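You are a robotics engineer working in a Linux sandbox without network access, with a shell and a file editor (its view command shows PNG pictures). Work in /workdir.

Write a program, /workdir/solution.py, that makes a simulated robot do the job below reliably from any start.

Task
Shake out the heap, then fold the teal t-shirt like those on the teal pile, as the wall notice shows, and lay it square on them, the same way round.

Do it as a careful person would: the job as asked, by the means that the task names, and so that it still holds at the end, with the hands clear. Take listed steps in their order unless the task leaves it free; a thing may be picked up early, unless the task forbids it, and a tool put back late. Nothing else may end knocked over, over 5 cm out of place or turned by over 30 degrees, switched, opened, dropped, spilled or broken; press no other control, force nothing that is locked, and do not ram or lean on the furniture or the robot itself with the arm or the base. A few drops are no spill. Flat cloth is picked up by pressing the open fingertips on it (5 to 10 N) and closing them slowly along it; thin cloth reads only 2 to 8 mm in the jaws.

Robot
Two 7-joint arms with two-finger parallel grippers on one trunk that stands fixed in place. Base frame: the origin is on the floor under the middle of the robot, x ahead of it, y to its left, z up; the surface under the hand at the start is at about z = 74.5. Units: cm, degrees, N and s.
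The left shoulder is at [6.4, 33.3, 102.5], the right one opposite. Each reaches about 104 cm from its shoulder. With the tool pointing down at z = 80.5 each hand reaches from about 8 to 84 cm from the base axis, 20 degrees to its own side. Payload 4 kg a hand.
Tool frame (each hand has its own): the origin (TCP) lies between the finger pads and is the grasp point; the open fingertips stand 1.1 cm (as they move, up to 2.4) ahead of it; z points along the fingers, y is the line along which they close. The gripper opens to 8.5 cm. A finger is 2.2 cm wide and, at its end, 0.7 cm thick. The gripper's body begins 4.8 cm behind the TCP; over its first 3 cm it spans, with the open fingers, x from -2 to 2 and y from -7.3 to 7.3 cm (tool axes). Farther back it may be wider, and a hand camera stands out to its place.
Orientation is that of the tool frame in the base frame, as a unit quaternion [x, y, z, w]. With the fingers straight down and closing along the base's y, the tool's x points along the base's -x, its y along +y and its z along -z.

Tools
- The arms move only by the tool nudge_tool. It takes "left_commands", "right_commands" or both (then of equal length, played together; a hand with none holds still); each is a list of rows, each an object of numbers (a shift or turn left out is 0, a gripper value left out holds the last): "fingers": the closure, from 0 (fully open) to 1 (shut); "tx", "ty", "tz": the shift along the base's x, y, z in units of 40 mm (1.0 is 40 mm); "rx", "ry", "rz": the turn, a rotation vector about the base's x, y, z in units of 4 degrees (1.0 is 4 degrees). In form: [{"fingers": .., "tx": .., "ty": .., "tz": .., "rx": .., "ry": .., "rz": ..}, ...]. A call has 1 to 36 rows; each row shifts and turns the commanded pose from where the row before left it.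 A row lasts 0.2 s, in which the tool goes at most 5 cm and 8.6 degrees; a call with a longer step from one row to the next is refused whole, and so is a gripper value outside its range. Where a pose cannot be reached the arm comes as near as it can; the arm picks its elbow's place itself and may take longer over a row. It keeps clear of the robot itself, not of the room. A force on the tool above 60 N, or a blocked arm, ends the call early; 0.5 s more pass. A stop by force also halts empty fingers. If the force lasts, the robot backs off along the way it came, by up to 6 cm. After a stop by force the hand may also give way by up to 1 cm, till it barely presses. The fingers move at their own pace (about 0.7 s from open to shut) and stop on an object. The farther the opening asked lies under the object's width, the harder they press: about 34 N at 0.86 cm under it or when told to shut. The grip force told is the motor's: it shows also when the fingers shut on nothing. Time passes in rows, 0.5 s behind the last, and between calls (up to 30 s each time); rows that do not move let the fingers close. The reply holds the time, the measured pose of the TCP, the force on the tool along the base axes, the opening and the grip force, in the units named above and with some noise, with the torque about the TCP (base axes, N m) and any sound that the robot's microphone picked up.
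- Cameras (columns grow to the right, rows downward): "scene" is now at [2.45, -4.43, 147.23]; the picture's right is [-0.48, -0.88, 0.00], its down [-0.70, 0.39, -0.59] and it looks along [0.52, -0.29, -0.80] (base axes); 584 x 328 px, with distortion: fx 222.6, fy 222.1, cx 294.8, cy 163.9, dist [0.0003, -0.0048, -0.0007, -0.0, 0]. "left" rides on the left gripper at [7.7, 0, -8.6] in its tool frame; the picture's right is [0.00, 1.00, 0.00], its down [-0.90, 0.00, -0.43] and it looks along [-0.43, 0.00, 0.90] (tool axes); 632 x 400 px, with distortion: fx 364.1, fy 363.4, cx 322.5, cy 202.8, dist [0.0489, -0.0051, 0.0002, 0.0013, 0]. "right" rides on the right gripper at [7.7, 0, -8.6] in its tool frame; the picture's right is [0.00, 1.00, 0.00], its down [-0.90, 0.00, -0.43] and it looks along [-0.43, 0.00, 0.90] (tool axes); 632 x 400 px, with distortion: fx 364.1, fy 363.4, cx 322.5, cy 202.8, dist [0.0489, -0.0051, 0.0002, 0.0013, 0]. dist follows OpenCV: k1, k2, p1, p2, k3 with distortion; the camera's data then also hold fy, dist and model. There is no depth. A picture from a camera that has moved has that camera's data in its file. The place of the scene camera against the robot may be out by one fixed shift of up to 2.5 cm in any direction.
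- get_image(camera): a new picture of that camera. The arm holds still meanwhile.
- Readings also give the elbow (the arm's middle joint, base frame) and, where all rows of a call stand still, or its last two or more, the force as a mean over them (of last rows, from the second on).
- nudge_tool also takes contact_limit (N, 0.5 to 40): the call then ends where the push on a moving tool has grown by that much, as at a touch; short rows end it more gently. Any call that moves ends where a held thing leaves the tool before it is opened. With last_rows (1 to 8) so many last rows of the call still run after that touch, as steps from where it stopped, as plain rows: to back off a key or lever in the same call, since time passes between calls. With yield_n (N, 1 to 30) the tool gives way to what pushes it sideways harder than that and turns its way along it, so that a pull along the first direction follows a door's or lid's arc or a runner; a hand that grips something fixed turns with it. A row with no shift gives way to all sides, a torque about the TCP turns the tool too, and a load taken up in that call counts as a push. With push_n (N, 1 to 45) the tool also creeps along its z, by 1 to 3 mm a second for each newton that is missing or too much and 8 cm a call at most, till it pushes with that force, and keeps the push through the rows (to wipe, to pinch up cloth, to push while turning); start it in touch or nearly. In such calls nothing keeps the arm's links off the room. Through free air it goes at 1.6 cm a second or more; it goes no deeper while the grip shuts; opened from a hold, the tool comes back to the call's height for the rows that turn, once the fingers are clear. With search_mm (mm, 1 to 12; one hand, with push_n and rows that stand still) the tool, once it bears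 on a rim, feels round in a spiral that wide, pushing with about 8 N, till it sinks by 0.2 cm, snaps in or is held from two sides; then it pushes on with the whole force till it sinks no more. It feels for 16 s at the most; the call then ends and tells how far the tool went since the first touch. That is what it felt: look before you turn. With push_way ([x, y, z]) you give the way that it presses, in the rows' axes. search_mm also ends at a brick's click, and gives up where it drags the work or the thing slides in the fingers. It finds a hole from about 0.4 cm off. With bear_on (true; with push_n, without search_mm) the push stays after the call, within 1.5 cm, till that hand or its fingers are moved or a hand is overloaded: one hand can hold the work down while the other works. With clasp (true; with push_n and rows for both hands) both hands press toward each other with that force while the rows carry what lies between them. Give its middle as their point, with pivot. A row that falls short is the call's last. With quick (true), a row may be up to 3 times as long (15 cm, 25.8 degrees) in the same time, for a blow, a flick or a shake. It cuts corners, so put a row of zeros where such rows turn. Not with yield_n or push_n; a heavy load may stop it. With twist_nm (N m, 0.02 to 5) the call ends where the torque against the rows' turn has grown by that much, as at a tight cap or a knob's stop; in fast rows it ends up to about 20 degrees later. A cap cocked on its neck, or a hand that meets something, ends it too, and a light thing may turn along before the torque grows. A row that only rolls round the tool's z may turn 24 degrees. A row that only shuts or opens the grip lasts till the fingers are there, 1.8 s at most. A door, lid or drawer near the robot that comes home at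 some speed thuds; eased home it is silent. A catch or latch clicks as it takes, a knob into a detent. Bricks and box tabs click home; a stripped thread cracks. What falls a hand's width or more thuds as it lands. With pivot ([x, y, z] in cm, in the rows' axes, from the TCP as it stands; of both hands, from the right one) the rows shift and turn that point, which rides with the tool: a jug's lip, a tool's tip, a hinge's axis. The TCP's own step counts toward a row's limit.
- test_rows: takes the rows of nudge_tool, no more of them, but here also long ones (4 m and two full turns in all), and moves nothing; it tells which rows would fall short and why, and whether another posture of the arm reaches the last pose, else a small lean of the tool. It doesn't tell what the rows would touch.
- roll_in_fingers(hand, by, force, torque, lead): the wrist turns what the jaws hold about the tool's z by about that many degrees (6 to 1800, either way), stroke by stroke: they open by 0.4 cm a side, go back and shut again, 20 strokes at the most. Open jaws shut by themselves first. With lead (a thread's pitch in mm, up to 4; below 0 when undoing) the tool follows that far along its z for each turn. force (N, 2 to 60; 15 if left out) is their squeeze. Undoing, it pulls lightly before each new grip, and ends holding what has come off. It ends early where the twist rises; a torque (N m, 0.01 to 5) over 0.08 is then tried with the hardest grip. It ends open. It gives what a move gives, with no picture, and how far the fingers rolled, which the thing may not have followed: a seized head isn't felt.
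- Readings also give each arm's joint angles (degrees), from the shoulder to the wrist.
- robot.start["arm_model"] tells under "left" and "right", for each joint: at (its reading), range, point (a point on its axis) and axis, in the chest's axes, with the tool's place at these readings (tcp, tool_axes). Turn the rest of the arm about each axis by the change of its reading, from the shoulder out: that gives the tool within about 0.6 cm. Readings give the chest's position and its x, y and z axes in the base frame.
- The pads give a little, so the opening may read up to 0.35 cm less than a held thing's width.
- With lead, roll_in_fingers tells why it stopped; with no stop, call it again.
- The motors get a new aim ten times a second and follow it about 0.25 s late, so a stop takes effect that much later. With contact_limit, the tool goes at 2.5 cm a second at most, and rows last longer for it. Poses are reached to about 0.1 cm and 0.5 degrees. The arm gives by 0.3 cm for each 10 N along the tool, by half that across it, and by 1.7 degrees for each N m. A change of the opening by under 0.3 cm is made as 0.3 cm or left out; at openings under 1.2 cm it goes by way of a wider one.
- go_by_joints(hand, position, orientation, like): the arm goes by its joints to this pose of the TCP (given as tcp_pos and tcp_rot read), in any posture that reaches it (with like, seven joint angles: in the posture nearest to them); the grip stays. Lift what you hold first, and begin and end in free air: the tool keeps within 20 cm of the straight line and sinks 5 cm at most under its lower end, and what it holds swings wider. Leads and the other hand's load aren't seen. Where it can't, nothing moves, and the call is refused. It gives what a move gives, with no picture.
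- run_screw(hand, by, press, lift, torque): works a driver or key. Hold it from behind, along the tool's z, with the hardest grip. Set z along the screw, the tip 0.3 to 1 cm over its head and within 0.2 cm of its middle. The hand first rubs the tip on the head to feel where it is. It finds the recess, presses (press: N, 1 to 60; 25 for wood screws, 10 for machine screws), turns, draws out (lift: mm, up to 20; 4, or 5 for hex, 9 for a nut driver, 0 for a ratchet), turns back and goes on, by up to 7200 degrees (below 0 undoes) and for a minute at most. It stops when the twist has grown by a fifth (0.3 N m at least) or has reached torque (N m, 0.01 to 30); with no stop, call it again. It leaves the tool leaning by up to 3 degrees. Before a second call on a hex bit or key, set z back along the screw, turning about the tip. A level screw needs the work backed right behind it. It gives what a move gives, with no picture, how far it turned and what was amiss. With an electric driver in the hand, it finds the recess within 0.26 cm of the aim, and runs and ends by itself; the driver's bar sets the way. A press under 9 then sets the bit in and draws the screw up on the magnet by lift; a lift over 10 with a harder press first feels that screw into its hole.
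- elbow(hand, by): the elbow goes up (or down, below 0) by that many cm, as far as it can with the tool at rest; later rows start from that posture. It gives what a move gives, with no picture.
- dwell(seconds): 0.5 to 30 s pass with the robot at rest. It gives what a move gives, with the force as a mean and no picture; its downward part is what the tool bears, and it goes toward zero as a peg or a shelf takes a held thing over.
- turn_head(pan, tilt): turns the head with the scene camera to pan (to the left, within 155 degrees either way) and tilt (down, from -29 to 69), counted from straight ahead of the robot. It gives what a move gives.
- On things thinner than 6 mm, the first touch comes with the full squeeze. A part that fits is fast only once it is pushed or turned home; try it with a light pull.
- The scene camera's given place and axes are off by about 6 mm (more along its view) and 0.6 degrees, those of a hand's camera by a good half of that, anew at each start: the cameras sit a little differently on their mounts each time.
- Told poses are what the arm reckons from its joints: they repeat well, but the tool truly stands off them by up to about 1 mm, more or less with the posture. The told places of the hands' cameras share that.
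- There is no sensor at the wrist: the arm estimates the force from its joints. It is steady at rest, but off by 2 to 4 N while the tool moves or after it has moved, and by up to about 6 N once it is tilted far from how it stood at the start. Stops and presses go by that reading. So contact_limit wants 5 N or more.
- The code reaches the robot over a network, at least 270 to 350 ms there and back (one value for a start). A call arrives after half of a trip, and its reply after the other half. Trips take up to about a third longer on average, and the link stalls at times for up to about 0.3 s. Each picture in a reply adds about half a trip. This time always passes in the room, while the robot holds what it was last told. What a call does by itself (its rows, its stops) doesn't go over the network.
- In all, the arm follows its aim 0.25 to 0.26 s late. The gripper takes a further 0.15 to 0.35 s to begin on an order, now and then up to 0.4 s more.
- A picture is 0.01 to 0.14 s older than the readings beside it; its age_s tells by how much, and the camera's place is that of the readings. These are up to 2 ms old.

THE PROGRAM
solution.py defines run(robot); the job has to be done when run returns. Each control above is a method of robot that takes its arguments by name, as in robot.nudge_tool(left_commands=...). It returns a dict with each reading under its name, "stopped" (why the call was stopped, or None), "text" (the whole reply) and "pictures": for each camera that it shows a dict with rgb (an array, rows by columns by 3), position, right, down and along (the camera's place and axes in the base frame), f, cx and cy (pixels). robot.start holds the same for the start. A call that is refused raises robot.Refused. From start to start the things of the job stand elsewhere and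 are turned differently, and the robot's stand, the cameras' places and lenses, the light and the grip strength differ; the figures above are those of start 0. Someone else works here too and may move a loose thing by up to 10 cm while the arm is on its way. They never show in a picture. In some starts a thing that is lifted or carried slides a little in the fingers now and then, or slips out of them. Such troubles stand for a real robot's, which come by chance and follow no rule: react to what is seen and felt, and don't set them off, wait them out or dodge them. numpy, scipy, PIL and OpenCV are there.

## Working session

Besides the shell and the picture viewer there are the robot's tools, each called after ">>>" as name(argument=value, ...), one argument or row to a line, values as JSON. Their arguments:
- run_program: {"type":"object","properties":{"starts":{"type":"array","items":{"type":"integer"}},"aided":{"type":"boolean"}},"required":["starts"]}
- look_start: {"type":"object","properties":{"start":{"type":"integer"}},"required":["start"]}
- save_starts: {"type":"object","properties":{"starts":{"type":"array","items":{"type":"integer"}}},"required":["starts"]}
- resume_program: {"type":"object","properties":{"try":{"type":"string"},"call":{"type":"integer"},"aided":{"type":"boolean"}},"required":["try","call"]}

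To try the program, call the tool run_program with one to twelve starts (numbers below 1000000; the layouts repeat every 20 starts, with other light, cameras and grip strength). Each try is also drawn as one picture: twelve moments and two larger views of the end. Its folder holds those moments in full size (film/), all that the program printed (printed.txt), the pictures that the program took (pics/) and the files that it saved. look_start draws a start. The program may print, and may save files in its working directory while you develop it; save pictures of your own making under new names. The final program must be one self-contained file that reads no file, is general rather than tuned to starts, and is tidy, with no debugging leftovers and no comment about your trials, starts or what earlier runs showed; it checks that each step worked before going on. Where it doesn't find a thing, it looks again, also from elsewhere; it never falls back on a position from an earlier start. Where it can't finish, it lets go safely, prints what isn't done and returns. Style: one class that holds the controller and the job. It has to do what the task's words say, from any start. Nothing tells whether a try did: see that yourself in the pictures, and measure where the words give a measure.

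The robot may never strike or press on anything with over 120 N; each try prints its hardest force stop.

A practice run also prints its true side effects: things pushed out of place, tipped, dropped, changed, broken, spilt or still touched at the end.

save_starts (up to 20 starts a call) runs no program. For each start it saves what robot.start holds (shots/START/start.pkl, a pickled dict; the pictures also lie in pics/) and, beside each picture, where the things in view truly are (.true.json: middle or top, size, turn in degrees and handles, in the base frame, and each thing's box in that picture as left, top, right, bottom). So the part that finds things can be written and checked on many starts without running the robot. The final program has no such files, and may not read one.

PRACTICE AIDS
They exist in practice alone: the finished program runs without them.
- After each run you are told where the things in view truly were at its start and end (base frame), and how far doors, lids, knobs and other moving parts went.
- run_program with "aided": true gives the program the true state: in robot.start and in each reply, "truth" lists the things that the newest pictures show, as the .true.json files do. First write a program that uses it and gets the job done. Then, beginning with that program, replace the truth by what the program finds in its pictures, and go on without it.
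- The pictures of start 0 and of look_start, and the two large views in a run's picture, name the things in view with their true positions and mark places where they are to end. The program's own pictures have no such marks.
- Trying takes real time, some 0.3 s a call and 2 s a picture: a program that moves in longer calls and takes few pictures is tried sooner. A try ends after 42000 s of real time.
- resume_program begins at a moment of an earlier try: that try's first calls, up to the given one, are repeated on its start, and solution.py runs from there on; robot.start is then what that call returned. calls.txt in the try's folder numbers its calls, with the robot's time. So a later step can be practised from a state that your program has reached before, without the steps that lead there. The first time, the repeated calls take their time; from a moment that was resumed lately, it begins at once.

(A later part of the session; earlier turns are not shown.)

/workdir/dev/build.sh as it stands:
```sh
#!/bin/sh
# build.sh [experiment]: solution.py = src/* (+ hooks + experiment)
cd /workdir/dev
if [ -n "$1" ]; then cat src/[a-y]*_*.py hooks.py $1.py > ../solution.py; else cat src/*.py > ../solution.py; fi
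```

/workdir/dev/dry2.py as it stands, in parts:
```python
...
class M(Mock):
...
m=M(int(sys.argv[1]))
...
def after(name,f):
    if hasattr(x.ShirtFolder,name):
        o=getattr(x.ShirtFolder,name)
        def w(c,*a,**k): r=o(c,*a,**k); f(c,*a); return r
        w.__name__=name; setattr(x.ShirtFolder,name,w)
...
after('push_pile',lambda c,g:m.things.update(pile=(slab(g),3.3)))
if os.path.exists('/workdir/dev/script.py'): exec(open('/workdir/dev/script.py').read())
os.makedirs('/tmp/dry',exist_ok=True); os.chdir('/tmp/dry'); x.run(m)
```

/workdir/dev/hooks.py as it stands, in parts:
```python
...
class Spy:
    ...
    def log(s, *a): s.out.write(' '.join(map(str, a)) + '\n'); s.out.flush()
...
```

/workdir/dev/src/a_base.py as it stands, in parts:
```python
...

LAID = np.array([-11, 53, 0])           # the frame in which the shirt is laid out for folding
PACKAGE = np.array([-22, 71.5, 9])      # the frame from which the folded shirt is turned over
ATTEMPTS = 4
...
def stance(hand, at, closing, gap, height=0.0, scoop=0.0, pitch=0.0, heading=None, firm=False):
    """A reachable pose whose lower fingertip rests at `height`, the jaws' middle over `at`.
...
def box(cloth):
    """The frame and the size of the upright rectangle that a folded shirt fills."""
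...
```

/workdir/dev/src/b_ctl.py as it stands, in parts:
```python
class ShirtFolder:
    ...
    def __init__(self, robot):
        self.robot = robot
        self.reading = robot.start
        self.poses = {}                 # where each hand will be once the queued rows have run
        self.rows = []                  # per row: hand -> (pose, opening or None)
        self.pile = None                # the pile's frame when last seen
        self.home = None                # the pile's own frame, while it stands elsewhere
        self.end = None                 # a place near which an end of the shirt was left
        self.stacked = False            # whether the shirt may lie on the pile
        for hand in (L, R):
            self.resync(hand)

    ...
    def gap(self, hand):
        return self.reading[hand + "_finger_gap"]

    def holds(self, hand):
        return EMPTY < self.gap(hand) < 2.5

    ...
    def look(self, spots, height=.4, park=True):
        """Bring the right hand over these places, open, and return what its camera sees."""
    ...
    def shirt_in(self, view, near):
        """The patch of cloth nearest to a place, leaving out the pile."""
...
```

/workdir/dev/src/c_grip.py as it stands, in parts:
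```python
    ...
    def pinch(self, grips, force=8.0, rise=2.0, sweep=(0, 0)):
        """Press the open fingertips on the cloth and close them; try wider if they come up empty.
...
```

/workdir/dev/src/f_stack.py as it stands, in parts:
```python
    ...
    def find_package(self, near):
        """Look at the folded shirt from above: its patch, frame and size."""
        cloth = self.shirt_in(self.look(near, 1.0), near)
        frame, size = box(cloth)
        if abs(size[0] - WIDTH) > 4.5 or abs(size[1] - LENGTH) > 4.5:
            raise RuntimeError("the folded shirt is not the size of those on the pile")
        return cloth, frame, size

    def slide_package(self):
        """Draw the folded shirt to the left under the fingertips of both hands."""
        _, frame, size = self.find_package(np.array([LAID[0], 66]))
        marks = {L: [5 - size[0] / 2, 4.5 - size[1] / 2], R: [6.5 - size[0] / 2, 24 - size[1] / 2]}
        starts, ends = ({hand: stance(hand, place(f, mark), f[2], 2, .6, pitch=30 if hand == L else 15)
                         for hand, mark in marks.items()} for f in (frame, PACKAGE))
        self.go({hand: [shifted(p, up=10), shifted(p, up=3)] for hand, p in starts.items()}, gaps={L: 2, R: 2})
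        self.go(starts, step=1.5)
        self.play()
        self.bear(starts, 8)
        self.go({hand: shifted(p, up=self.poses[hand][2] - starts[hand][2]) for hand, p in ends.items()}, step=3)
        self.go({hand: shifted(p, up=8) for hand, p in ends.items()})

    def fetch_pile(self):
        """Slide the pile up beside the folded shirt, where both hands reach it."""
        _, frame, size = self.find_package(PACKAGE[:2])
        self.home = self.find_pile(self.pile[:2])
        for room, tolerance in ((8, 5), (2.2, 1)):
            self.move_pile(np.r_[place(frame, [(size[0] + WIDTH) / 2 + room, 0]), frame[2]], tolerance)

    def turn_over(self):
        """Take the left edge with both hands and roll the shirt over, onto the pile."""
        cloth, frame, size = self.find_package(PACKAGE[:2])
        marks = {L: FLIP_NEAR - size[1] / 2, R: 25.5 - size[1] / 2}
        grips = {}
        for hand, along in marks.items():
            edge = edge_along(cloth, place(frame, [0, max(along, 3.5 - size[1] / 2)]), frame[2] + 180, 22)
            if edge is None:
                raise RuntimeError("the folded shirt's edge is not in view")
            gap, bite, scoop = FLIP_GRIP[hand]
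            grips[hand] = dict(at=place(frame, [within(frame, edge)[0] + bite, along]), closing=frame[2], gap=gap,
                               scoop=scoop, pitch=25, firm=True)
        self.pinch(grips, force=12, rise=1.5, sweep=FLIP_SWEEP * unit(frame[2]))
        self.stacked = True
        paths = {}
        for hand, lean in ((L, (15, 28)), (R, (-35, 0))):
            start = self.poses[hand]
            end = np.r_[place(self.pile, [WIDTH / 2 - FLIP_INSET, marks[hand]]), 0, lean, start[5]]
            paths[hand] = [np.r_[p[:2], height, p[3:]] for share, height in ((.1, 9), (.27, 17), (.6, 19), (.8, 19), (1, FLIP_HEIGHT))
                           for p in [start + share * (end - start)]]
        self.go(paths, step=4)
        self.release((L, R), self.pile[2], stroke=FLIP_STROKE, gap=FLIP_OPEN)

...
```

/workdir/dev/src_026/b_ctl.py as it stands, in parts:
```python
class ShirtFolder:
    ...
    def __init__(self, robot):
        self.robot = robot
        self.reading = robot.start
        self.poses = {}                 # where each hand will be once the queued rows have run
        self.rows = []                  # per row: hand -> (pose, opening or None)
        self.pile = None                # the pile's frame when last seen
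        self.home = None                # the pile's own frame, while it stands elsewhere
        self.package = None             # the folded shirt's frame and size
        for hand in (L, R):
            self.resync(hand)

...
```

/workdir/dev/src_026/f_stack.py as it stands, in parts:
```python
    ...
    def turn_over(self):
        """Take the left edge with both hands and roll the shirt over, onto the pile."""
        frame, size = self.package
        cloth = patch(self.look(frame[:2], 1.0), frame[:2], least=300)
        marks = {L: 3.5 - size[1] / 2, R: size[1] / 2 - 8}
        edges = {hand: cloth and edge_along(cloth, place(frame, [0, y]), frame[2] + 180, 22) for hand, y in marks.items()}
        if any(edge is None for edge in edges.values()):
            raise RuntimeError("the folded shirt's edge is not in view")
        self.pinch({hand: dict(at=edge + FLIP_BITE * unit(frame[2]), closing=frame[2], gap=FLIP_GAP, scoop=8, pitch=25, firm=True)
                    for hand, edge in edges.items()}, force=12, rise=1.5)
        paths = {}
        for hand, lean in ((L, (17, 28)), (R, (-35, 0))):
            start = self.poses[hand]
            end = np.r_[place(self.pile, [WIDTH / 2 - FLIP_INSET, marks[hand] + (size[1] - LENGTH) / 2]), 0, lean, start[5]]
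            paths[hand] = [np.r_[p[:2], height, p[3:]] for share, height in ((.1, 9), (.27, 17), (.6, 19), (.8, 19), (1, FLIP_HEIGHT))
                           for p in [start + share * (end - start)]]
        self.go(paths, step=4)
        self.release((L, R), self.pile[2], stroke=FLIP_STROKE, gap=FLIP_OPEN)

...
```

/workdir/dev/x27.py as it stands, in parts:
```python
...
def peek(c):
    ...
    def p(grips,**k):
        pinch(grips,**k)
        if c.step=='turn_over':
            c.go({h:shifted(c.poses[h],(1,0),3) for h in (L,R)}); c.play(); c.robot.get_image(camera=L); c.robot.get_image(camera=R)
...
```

```bash
cd /workdir/dev; cat > sub.py <<'E'
def sub(f,a,b):
    f='/workdir/dev/'+f; s=open(f).read(); assert s.count(a)==1,(f,a,s.count(a)); open(f,'w').write(s.replace(a,b))
A,B,C,D1,D2,E_,F,G=('src/'+n for n in 'a_base.py b_ctl.py c_grip.py d1_open.py d2_fold.py e_pile.py f_stack.py g_job.py'.split())
E
python3 - <<'E'
from sub import *
sub(A,'np.array([-11, 53, 0])  ','np.array([-11.5, 53, 0])')
sub(A,'np.array([-22, 71.5, 9])  ','np.array([-22.5, 72.5, 9])')
sub(F,'pitch=30 if hand == L else 15','pitch=18')
sub(F,'(L, (15, 28))','(L, (17, 28))')
sub(F,'''        _, frame, size = self.find_package(PACKAGE[:2])
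        self.home''','''        frame, size = self.package = self.find_package(PACKAGE[:2])
        self.home''')
sub(F,'''        _, frame, size = self.find_package(np''','''        frame, size = self.find_package(np''')
sub(F,'''        cloth, frame, size = self.find_package(PACKAGE[:2])
''','''        frame, size = self.package
        cloth = self.shirt_in(self.look(frame[:2], 1.0), frame[:2])
''')
sub(F,'''its patch, frame and size."""
        cloth = self.shirt_in(self.look(near, 1.0), near)
        frame, size = box(cloth)''','''its frame and size."""
        frame, size = box(self.shirt_in(self.look(near, 1.0), near))''')
sub(F,'return cloth, frame, size','return frame, size')
sub(B,'''        self.end = None  ''','''        self.package = None             # the folded shirt's frame and size
        self.end = None  ''')
sub('x27.py',"        pinch(grips,**k)\n","        c.log('   grips',[(h[0],np.round(g['at'],1).tolist(),stance(h,**g)[3:].round().tolist()) for h,g in grips.items()]); pinch(grips,**k)\n")
E
./build.sh x27; for s in 0 1 2 3 4 9; do python3 dry2.py $s 2>&1 | cut -c1-200 > /tmp/d$s.txt; echo START $s; grep -E "! |ERROR|wrong|Not done|Error|Traceback" /tmp/d$s.txt | awk '{print}' | cut -c1-70 | tr '\n' ';'; echo; grep -A2 -E "^== turn_over" /tmp/d$s.txt | head -0;  grep -E "grips" /tmp/d$s.txt | tail -1; done; grep -E "fold_right_side|slide" /tmp/d0.txt
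```

```text
START 0
   ! clear (41.0, 1.9, 2.4, 0) j6 [31. 51.] dq 26;   ! clear (12.3, 2.8, 0.7, 3) j6 [31. 63.] dq 8;   ! clear (12.5, 1.9, 0.2, 11) j6 [41. 83.] dq 12;   ! clear (12.3, 1.9, 0.2, 5) j6 [51. 64.] dq 2;   ! clear (12.9, 1.9, 0.2, 0) j6 [28. 80.] dq 5;   ! clear (12.4, 1.8, 0.0, 6) j6 [13. 93.] dq 14;
   grips [('l', [-32.2, 54.6], [3.0, 26.0, 101.0]), ('r', [-35.9, 77.6], [3.0, 26.0, 101.0])]
START 1
   ! clear (41.0, 1.9, 2.4, 0) j6 [30. 48.] dq 26;   ! clear (13.6, 2.2, 0.2, 8) j6 [ 37. 104.] dq 9;   ! clear (11.1, 2.8, 0.7, 3) j6 [29. 63.] dq 8;   ! clear (9.8, 1.9, 0.3, 11) j6 [41. 82.] dq 12;   ! clear (9.8, 1.9, 0.3, 5) j6 [51. 66.] dq 2;   ! clear (11.0, 1.9, 0.3, 0) j6 [28. 78.] dq 5;   ! clear (12.4, 1.8, 0.0, 6) j6 [13. 93.] dq 14;
   grips [('l', [-32.0, 54.6], [13.0, 28.0, 103.0]), ('r', [-35.7, 77.6], [13.0, 28.0, 103.0])]
START 2
   ! clear (41.0, 1.9, 2.4, 0) j6 [30. 49.] dq 26;   ! clear (13.6, 2.2, 0.2, 8) j6 [ 37. 104.] dq 9;   ! clear (11.1, 2.8, 0.7, 3) j6 [29. 63.] dq 8;   ! clear (11.7, 1.9, 0.2, 11) j6 [41. 81.] dq 12;   ! clear (11.6, 1.9, 0.2, 5) j6 [51. 62.] dq 2;   ! clear (12.3, 1.9, 0.2, 0) j6 [27. 78.] dq 5;   ! clear (12.4, 1.8, 0.0, 6) j6 [13. 93.] dq 14;
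   grips [('l', [-31.2, 54.8], [-2.0, 25.0, 99.0]), ('r', [-34.9, 77.8], [-2.0, 25.0, 99.0])]
START 3
   ! clear (41.0, 1.9, 2.4, 0) j6 [31. 51.] dq 26;   ! clear (12.3, 2.8, 0.7, 3) j6 [31. 63.] dq 8;   ! clear (12.5, 1.9, 0.2, 11) j6 [41. 83.] dq 12;   ! clear (12.3, 1.9, 0.2, 5) j6 [51. 64.] dq 2;   ! clear (13.0, 1.9, 0.2, 0) j6 [28. 80.] dq 5;   ! clear (12.4, 1.8, 0.0, 6) j6 [13. 93.] dq 14;
   grips [('l', [-32.8, 54.5], [7.0, 27.0, 102.0]), ('r', [-36.5, 77.5], [7.0, 27.0, 102.0])]
START 4
   ! clear (41.0, 1.9, 2.4, 0) j6 [30. 48.] dq 26;   ! clear (13.6, 2.2, 0.2, 8) j6 [ 37. 104.] dq 9;   ! clear (11.1, 2.8, 0.7, 3) j6 [29. 63.] dq 8;   ! clear (9.9, 1.9, 0.3, 11) j6 [41. 82.] dq 12;   ! clear (9.8, 1.9, 0.3, 5) j6 [51. 66.] dq 2;   ! clear (11.0, 1.9, 0.3, 0) j6 [28. 78.] dq 5;
   grips [('l', [-33.0, 58.3], [3.0, 26.0, 101.0]), ('r', [-35.9, 77.6], [3.0, 26.0, 101.0])]
START 9
   ! clear (41.0, 1.9, 2.4, 0) j6 [31. 51.] dq 26;   ! clear (12.3, 2.8, 0.7, 3) j6 [31. 63.] dq 8;   ! clear (12.5, 1.9, 0.2, 11) j6 [41. 83.] dq 12;   ! clear (12.3, 1.9, 0.2, 5) j6 [51. 64.] dq 2;   ! clear (13.0, 1.9, 0.2, 0) j6 [28. 79.] dq 5;   ! clear (12.7, 1.7, 0.0, 7) j6 [ 8. 93.] dq 12;
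   grips [('l', [-32.3, 56.4], [13.0, 28.0, 103.0]), ('r', [-35.7, 77.6], [13.0, 28.0, 103.0])]
== fold_right_side
#38[114.6|4] pinch<fold_right_side(14) L[ 9.8 56.2 -0.1] F[0 0 8] g4.50 q79,75,11,31,5,51,-36 R[ 22.8 101.6  -0.4] F[0 0 8] g4.50 q-57,71,-30,42,31,62,-9
#39[116.7|4] pinch<fold_right_side(6) L[10.  56.4  1.9] F[0 0 0] g0.40 q79,74,11,31,6,52,-36 R[ 23.  101.8   1.5] F[0 0 0] g0.40 q-57,70,-30,41,31,64,-8
== slide_package
#49[149.2|5] slide_package<attempt(13) L[-21.2  52.5   0.9] F[0 0 0] g2.00 q49,58,-5,66,9,38,-10 R[-19.4  72.    0.9] F[0 0 0] g2.00 q2,48,-1,92,28,32,-72
#50[150.3|5] bear<slide_package(1) L[-21.2  52.5   0.5] F[0 0 0] g2.00 q49,58,-5,66,9,38,-10 R[-19.4  72.    0.5] F[0 0 0] g2.00 q3,48,-1,92,29,32,-73
#51[151.4|5] bear<slide_package(1) L[-21.2  52.5   0.1] F[0 0 5] g2.00 q49,59,-4,66,9,37,-10 R[-19.4  72.    0.1] F[0 0 5] g2.00 q3,48,-1,92,29,31,-73
```

```bash
cd /workdir/dev; cat >> script.py <<'E'
FAIL=os.environ.get('FAIL')
if FAIL:
    name,nth=FAIL.split(':'); cnt=[0]; nt=M.nudge_tool
    def bad(s,**k):
        r=nt(s,**k); f=sys._getframe(); names=[]
        while f: names.append(f.f_code.co_name); f=f.f_back
        if name in names:
            cnt[0]+=1
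            if cnt[0]==int(nth): r['stopped']='test'; r['text']='stopped in row 3: test'
        return r
    M.nudge_tool=bad
    def heap(c):
        if c.stacked: return
        m.things['shirt']=(hull+(-14,0),1); m.things['lobe']=(np.array([(-25,73)+4*d,tip+(tip-(-11,73))*.2+3*d-(14,0),tip+(tip-(-11,73))*.2-3*d-(14,0),(-25,73)-4*d]),1)
    after('let_go',heap)
E
sed -i "s/^after('turn_over'.*/after('turn_over',lambda c,*a:m.things.pop('shirt',0))/" script.py
for f in hang_and_shake:6 lay_by_a_side:2 lay_face_down:8 turn_over:5 check_stack:1; do echo "--- $f"; FAIL=$f python3 dry2.py 4 2>&1 | cut -c1-190 | grep -v " pic " | grep -A9 -E "test|Traceback" | head -24 | sed 's/ F\[[^]]*\]//g'; FAIL=$f python3 dry2.py 4 2>&1 | grep -E "wrong|Not done|Error" ; done
```

```text
--- hang_and_shake:6
   ! stopped in row 3: test
== let_go
#15[37.7|1] let_go<attempt(7) L[-34.  38.  16.] g8.50 q28,32,-14,89,7,45,7
#16[43.8|1] let_go<attempt(26) R[-32.   68.6  13.1] g5.00 q5,45,-18,72,34,56,-69
A step went wrong (hang and shake: a move was stopped: test).
== clear_pile
== return_pile
#17[49.1|1] look<find_pile(22) R[65.6 69.5 51. ] g8.50 q-94,30,15,30,-22,96,54
#19[52.9] joints right like[-105.   30.  -18.   30.   18.   96.   54.] q[-106.   31.  -24.   29.    6.   95.   45.] None
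   fit find_pile [65.7 75.5 -3.9] 0.99
== hang_and_shake
#20[57.0|1] look<find_heap(16) R[-10.  69.  51.] g8.50 q-28,23,-55,47,40,104,-53
#22[60.8] joints right like[-11.  17. -18.  47.  18. 104. -53.] q[-12.  18. -19.  47.  21.  99. -44.] None
#23[62.5|1] look<find_heap(4) R[-26.2  68.1  51. ] g8.50 q11,32,-15,28,35,102,-55
A step went wrong (hang and shake: a move was stopped: test).
--- lay_by_a_side:2
   ! stopped in row 3: test
== let_go
#22[62.7|2] let_go<attempt(6) R[-2.  72.  51.2] g8.50 q-12,13,1,53,9,95,-29
#23[66.6|2] let_go<attempt(15) L[-32.   62.6  13.1] g5.00 q44,65,6,29,-2,65,-7
A step went wrong (lay by a side: a move was stopped: test).
== clear_pile
== return_pile
#24[70.9|3] look<find_pile(17) L[-34.  38.  16.] g5.00 q35,31,-3,89,-2,45,14 R[65.6 69.5 51. ] g8.50 q-90,30,29,30,-32,97,57
#26[74.7] joints right like[-105.   29.  -18.   30.   18.   97.   57.] q[-106.   31.  -24.   29.    5.   94.   45.] None
   fit find_pile [65.7 75.5 -3.9] 0.99
== hang_and_shake
#27[78.8|3] look<find_heap(16) R[-10.  69.  51.] g8.50 q-28,23,-55,47,39,104,-53
#29[82.6] joints right like[-11.  17. -18.  47.  18. 104. -53.] q[-12.  18. -18.  47.  21.  99. -44.] None
#30[84.3|3] look<find_heap(4) R[-26.2  68.1  51. ] g8.50 q11,32,-15,28,35,102,-55
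A step went wrong (lay by a side: a move was stopped: test).
--- lay_face_down:8
--- turn_over:5
   ! stopped in row 3: test
== let_go
#73[209.7|7] let_go<attempt(19) L[-34.  38.  16.] g4.50 q26,33,-17,89,9,46,5
#74[214.6|7] let_go<attempt(20) R[-26.   72.6  13.1] g5.00 q-9,44,-29,78,43,54,-69
A step went wrong (turn over: a move was stopped: test).
== clear_pile
#75[217.5|7] look<clear_pile(10) R[ 0.1 70.6 51. ] g8.50 q-40,11,-35,57,19,94,-34
   grips [('r', [-1.6, 87.2], [0.0, 0.0, 99.0])]
#77[221.4|7] pinch<clear_pile(13) R[-1.6 87.2  3.7] g6.00 q-37,60,-28,60,26,66,-25
#78[222.5|7] bear<pinch(1) R[-1.6 87.2  3.3] g6.00 q-37,60,-28,60,26,66,-25
#79[223.6|7] bear<pinch(1) R[-1.6 87.2  2.9] g6.00 q-37,60,-28,60,26,65,-25
#80[224.7|7] bear<pinch(1) R[-1.6 87.2  2.5] g6.00 q-37,61,-27,60,26,65,-25
#81[225.8|7] bear<pinch(1) R[-1.6 87.2  2.1] g6.00 q-37,61,-27,60,26,64,-25
#82[226.9|7] bear<pinch(1) R[-1.6 87.2  1.7] g6.00 q-37,61,-27,60,26,64,-25
A step went wrong (turn over: a move was stopped: test).
--- check_stack:1
   ! stopped in row 3: test
== let_go
#76[213.8|7] let_go<attempt(6) R[ 8.1 70.6 51.2] g8.50 q-76,10,-64,61,19,93,-26
#77[217.7|7] let_go<attempt(15) L[-32.   62.6  13.1] g5.00 q41,65,-10,29,14,65,-12
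A step went wrong (check stack: a move was stopped: test).
== clear_pile
#78[219.8|7] look<clear_pile(6) L[-34.  38.  16.] g5.00 q24,33,-20,88,11,46,3 R[ 0.1 70.6 51. ] g8.50 q-55,16,-62,57,30,97,-41
#80[223.6] joints right like[-27.   9. -18.  57.  18.  97. -41.] q[-29.  10. -19.  57.  14.  94. -31.] None
   grips [('r', [-1.6, 87.2], [0.0, 0.0, 99.0])]
#81[227.1|7] pinch<clear_pile(13) R[-1.6 87.2  3.7] g6.00 q-33,58,-16,60,15,64,-19
#82[228.2|7] bear<pinch(1) R[-1.6 87.2  3.3] g6.00 q-33,58,-16,60,15,64,-19
#83[229.3|7] bear<pinch(1) R[-1.6 87.2  2.9] g6.00 q-33,58,-16,60,15,63,-19
#84[230.4|7] bear<pinch(1) R[-1.6 87.2  2.5] g6.00 q-33,59,-16,60,15,63,-19
#85[231.5|7] bear<pinch(1) R[-1.6 87.2  2.1] g6.00 q-33,59,-16,61,15,62,-19
A step went wrong (check stack: a move was stopped: test).
```

```bash
cd /workdir/dev; python3 - <<'E'
from sub import *
sub(B,'EMPTY < self.gap(hand) < 2.5','EMPTY < self.gap(hand) < 1.4')
E
./build.sh x27; python3 dry2.py 7 2>&1 | tail -2 | cut -c1-150
```

```text
#88 pic right
   fit find_pile [65.7 74.8 -3.6] 0.99
```

>>> run_program(
  starts=[4,5,6,7,8,9,10,11,12,13,14,15],
  aided=true,
)

```text
start 4: the program ran to its end; ended at 327 s after 113 calls; force stops 0; side effects: none; picture: runs/027_start4/film.png
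truly, at the start (base frame, cm): teal t-shirt middle [58.8, -46.5, 78.9], its own corners (two of the hem, then the upper outer ends) [[66.0, -52.5, 74.9], [56.7, -47.0, 74.7], [73.4, -43.2, 75.7], [59.5, -55.5, 74.6]], the middle of its top edge [53.3, -36.5, 75.0], 12% lying open
truly, at the end (base frame, cm): teal t-shirt middle [9.9, -94.8, 80.1], its own corners (two of the hem, then the upper outer ends) [[22.1, -95.1, 81.1], [7.4, -106.8, 79.9], [6.2, -103.3, 80.3], [19.4, -96.7, 80.3]], the middle of its top edge [19.3, -109.1, 78.6], 29% lying open

start 5: the program ran to its end; ended at 273 s after 104 calls; force stops 0; side effects: none; picture: runs/027_start5/film.png
truly, at the start (base frame, cm): teal t-shirt middle [60.8, -42.1, 78.9], its own corners (two of the hem, then the upper outer ends) [[53.6, -36.0, 74.9], [62.9, -41.5, 74.7], [46.3, -45.3, 75.7], [60.2, -33.0, 74.6]], the middle of its top edge [66.3, -52.1, 75.0], 12% lying open
truly, at the end (base frame, cm): teal t-shirt middle [13.5, -101.0, 79.7], its own corners (two of the hem, then the upper outer ends) [[30.6, -98.1, 79.3], [16.2, -103.1, 78.6], [10.6, -121.0, 77.4], [12.1, -107.5, 79.6]], the middle of its top edge [26.6, -111.1, 78.6], 31% lying open

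start 6: the program ran to its end; ended at 278 s after 96 calls; force stops 0; side effects: shop tee is still touched; picture: runs/027_start6/film.png
truly, at the start (base frame, cm): teal t-shirt middle [60.8, -42.1, 78.9], its own corners (two of the hem, then the upper outer ends) [[53.6, -36.0, 74.9], [62.9, -41.5, 74.7], [46.3, -45.3, 75.7], [60.2, -33.0, 74.6]], the middle of its top edge [66.3, -52.1, 75.0], 12% lying open
truly, at the end (base frame, cm): teal t-shirt middle [49.4, -33.6, 75.8], its own corners (two of the hem, then the upper outer ends) [[59.5, -5.1, 69.7], [55.6, -42.6, 74.7], [23.6, -52.3, 75.9], [75.5, -34.3, 74.9]], the middle of its top edge [49.5, -56.1, 74.7], 42% lying open

start 7: the program ran to its end; ended at 299 s after 97 calls; force stops 0; side effects: shop tee is still touched; picture: runs/027_start7/film.png
truly, at the start (base frame, cm): teal t-shirt middle [58.8, -46.5, 78.9], its own corners (two of the hem, then the upper outer ends) [[66.0, -52.5, 74.9], [56.7, -47.0, 74.7], [73.4, -43.2, 75.7], [59.5, -55.5, 74.6]], the middle of its top edge [53.3, -36.5, 75.0], 12% lying open
truly, at the end (base frame, cm): teal t-shirt middle [61.7, -61.1, 78.3], its own corners (two of the hem, then the upper outer ends) [[33.7, -39.4, 86.8], [57.0, -26.1, 74.7], [84.5, -54.7, 76.4], [58.9, -81.3, 82.9]], the middle of its top edge [74.5, -77.7, 74.7], 55% lying open

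start 8: the program ran to its end; ended at 311 s after 99 calls; force stops 0; side effects: shop tee is still touched; picture: runs/027_start8/film.png
truly, at the start (base frame, cm): teal t-shirt middle [60.8, -42.1, 78.9], its own corners (two of the hem, then the upper outer ends) [[53.6, -36.0, 74.9], [62.9, -41.5, 74.7], [46.3, -45.3, 75.7], [60.2, -33.0, 74.6]], the middle of its top edge [66.3, -52.1, 75.0], 12% lying open
truly, at the end (base frame, cm): teal t-shirt middle [42.6, -50.7, 77.3], its own corners (two of the hem, then the upper outer ends) [[38.3, -56.1, 75.1], [29.4, -66.5, 82.1], [47.1, -48.7, 74.6], [50.5, -29.7, 75.2]], the middle of its top edge [57.4, -47.8, 74.8], 29% lying open; folded teal t-shirt middle [9.8, -100.3, 75.4], turned -137.0 degrees; folded teal t-shirt middle [9.1, -100.2, 77.4], turned -134.0 degrees

start 9: the program ran to its end; ended at 308 s after 109 calls; force stops 0; side effects: none; picture: runs/027_start9/film.png
truly, at the start (base frame, cm): teal t-shirt middle [60.8, -42.1, 78.9], its own corners (two of the hem, then the upper outer ends) [[53.6, -36.0, 74.9], [62.9, -41.5, 74.7], [46.3, -45.3, 75.7], [60.2, -33.0, 74.6]], the middle of its top edge [66.3, -52.1, 75.0], 12% lying open
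truly, at the end (base frame, cm): teal t-shirt middle [10.8, -100.7, 80.0], its own corners (two of the hem, then the upper outer ends) [[31.2, -97.1, 78.1], [16.3, -101.1, 80.5], [15.3, -106.5, 79.5], [7.5, -103.1, 80.8]], the middle of its top edge [27.2, -109.6, 78.6], 29% lying open

start 10: the program ran to its end; ended at 278 s after 90 calls; force stops 0; side effects: shop tee is still touched; picture: runs/027_start10/film.png
truly, at the start (base frame, cm): teal t-shirt middle [58.8, -46.5, 78.9], its own corners (two of the hem, then the upper outer ends) [[66.0, -52.5, 74.9], [56.7, -47.0, 74.7], [73.4, -43.2, 75.7], [59.5, -55.5, 74.6]], the middle of its top edge [53.3, -36.5, 75.0], 12% lying open
truly, at the end (base frame, cm): teal t-shirt middle [44.2, -43.2, 75.6], its own corners (two of the hem, then the upper outer ends) [[14.0, -69.6, 74.7], [42.1, -54.7, 74.6], [60.4, -11.6, 78.2], [53.3, -72.5, 74.7]], the middle of its top edge [68.9, -39.3, 74.7], 57% lying open

start 11: the program ran to its end; ended at 355 s after 124 calls; force stops 0; side effects: shop tee is still touched; picture: runs/027_start11/film.png
truly, at the start (base frame, cm): teal t-shirt middle [60.8, -42.1, 78.9], its own corners (two of the hem, then the upper outer ends) [[53.6, -36.0, 74.9], [62.9, -41.5, 74.7], [46.3, -45.3, 75.7], [60.2, -33.0, 74.6]], the middle of its top edge [66.3, -52.1, 75.0], 12% lying open
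truly, at the end (base frame, cm): teal t-shirt middle [35.7, -56.5, 77.1], its own corners (two of the hem, then the upper outer ends) [[34.7, -46.0, 74.7], [30.0, -66.0, 74.7], [38.9, -56.4, 74.8], [45.8, -36.4, 74.6]], the middle of its top edge [51.0, -59.5, 74.7], 25% lying open

start 12: the program ran to its end; ended at 316 s after 100 calls; force stops 0; side effects: shop tee is still touched; picture: runs/027_start12/film.png
truly, at the start (base frame, cm): teal t-shirt middle [60.8, -42.1, 78.9], its own corners (two of the hem, then the upper outer ends) [[53.6, -36.0, 74.9], [62.9, -41.5, 74.7], [46.3, -45.3, 75.7], [60.2, -33.0, 74.6]], the middle of its top edge [66.3, -52.1, 75.0], 12% lying open
truly, at the end (base frame, cm): teal t-shirt middle [63.2, -56.8, 77.3], its own corners (two of the hem, then the upper outer ends) [[34.4, -39.3, 84.2], [56.3, -21.1, 74.7], [90.2, -51.4, 74.6], [59.4, -82.3, 86.0]], the middle of its top edge [77.1, -76.4, 74.9], 72% lying open; folded teal t-shirt middle [19.5, -93.9, 77.4], turned -156.0 degrees; folded teal t-shirt middle [20.5, -93.3, 75.4], turned -158.0 degrees

start 13: the program ran to its end; ended at 307 s after 99 calls; force stops 0; side effects: shop tee is still touched; picture: runs/027_start13/film.png
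truly, at the start (base frame, cm): teal t-shirt middle [58.8, -46.5, 78.9], its own corners (two of the hem, then the upper outer ends) [[66.0, -52.5, 74.9], [56.7, -47.0, 74.7], [73.4, -43.2, 75.7], [59.5, -55.5, 74.6]], the middle of its top edge [53.3, -36.5, 75.0], 12% lying open
truly, at the end (base frame, cm): teal t-shirt middle [68.8, -54.2, 75.3], its own corners (two of the hem, then the upper outer ends) [[30.4, -45.5, 75.0], [60.2, -14.4, 75.9], [96.0, -49.5, 76.6], [54.8, -88.1, 76.4]], the middle of its top edge [88.8, -73.6, 74.7], 87% lying open

start 14: the program ran to its end; ended at 333 s after 114 calls; force stops 0; side effects: shop tee is still touched; picture: runs/027_start14/film.png
truly, at the start (base frame, cm): teal t-shirt middle [58.8, -46.5, 78.9], its own corners (two of the hem, then the upper outer ends) [[66.0, -52.5, 74.9], [56.7, -47.0, 74.7], [73.4, -43.2, 75.7], [59.5, -55.5, 74.6]], the middle of its top edge [53.3, -36.5, 75.0], 12% lying open
truly, at the end (base frame, cm): teal t-shirt middle [35.8, -46.6, 78.6], its own corners (two of the hem, then the upper outer ends) [[56.2, -36.8, 77.3], [64.0, -24.1, 75.1], [42.8, -31.5, 74.6], [24.2, -64.6, 84.2]], the middle of its top edge [22.0, -54.4, 80.9], 26% lying open; folded teal t-shirt middle [13.0, -92.5, 75.4], turned -133.0 degrees; folded teal t-shirt middle [11.5, -93.4, 77.4], turned -131.0 degrees

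start 15: the program ran to its end; ended at 300 s after 93 calls; force stops 0; side effects: none; picture: runs/027_start15/film.png
truly, at the start (base frame, cm): teal t-shirt middle [60.8, -42.1, 78.9], its own corners (two of the hem, then the upper outer ends) [[53.6, -36.0, 74.9], [62.9, -41.5, 74.7], [46.3, -45.3, 75.7], [60.2, -33.0, 74.6]], the middle of its top edge [66.3, -52.1, 75.0], 12% lying open
truly, at the end (base frame, cm): teal t-shirt middle [59.8, -60.7, 75.0], its own corners (two of the hem, then the upper outer ends) [[59.0, -19.7, 74.7], [24.0, -44.7, 75.1], [54.6, -88.9, 75.5], [89.6, -55.6, 75.3]], the middle of its top edge [73.9, -86.7, 74.7], 88% lying open
```

```bash
cd /workdir; ls runs | tail -20
```

```text
025_start0
025_start1
025_start2
025_start3
026_start0
026_start1
026_start2
026_start3
027_start10
027_start11
027_start12
027_start13
027_start14
027_start15
027_start4
027_start5
027_start6
027_start7
027_start8
027_start9
```

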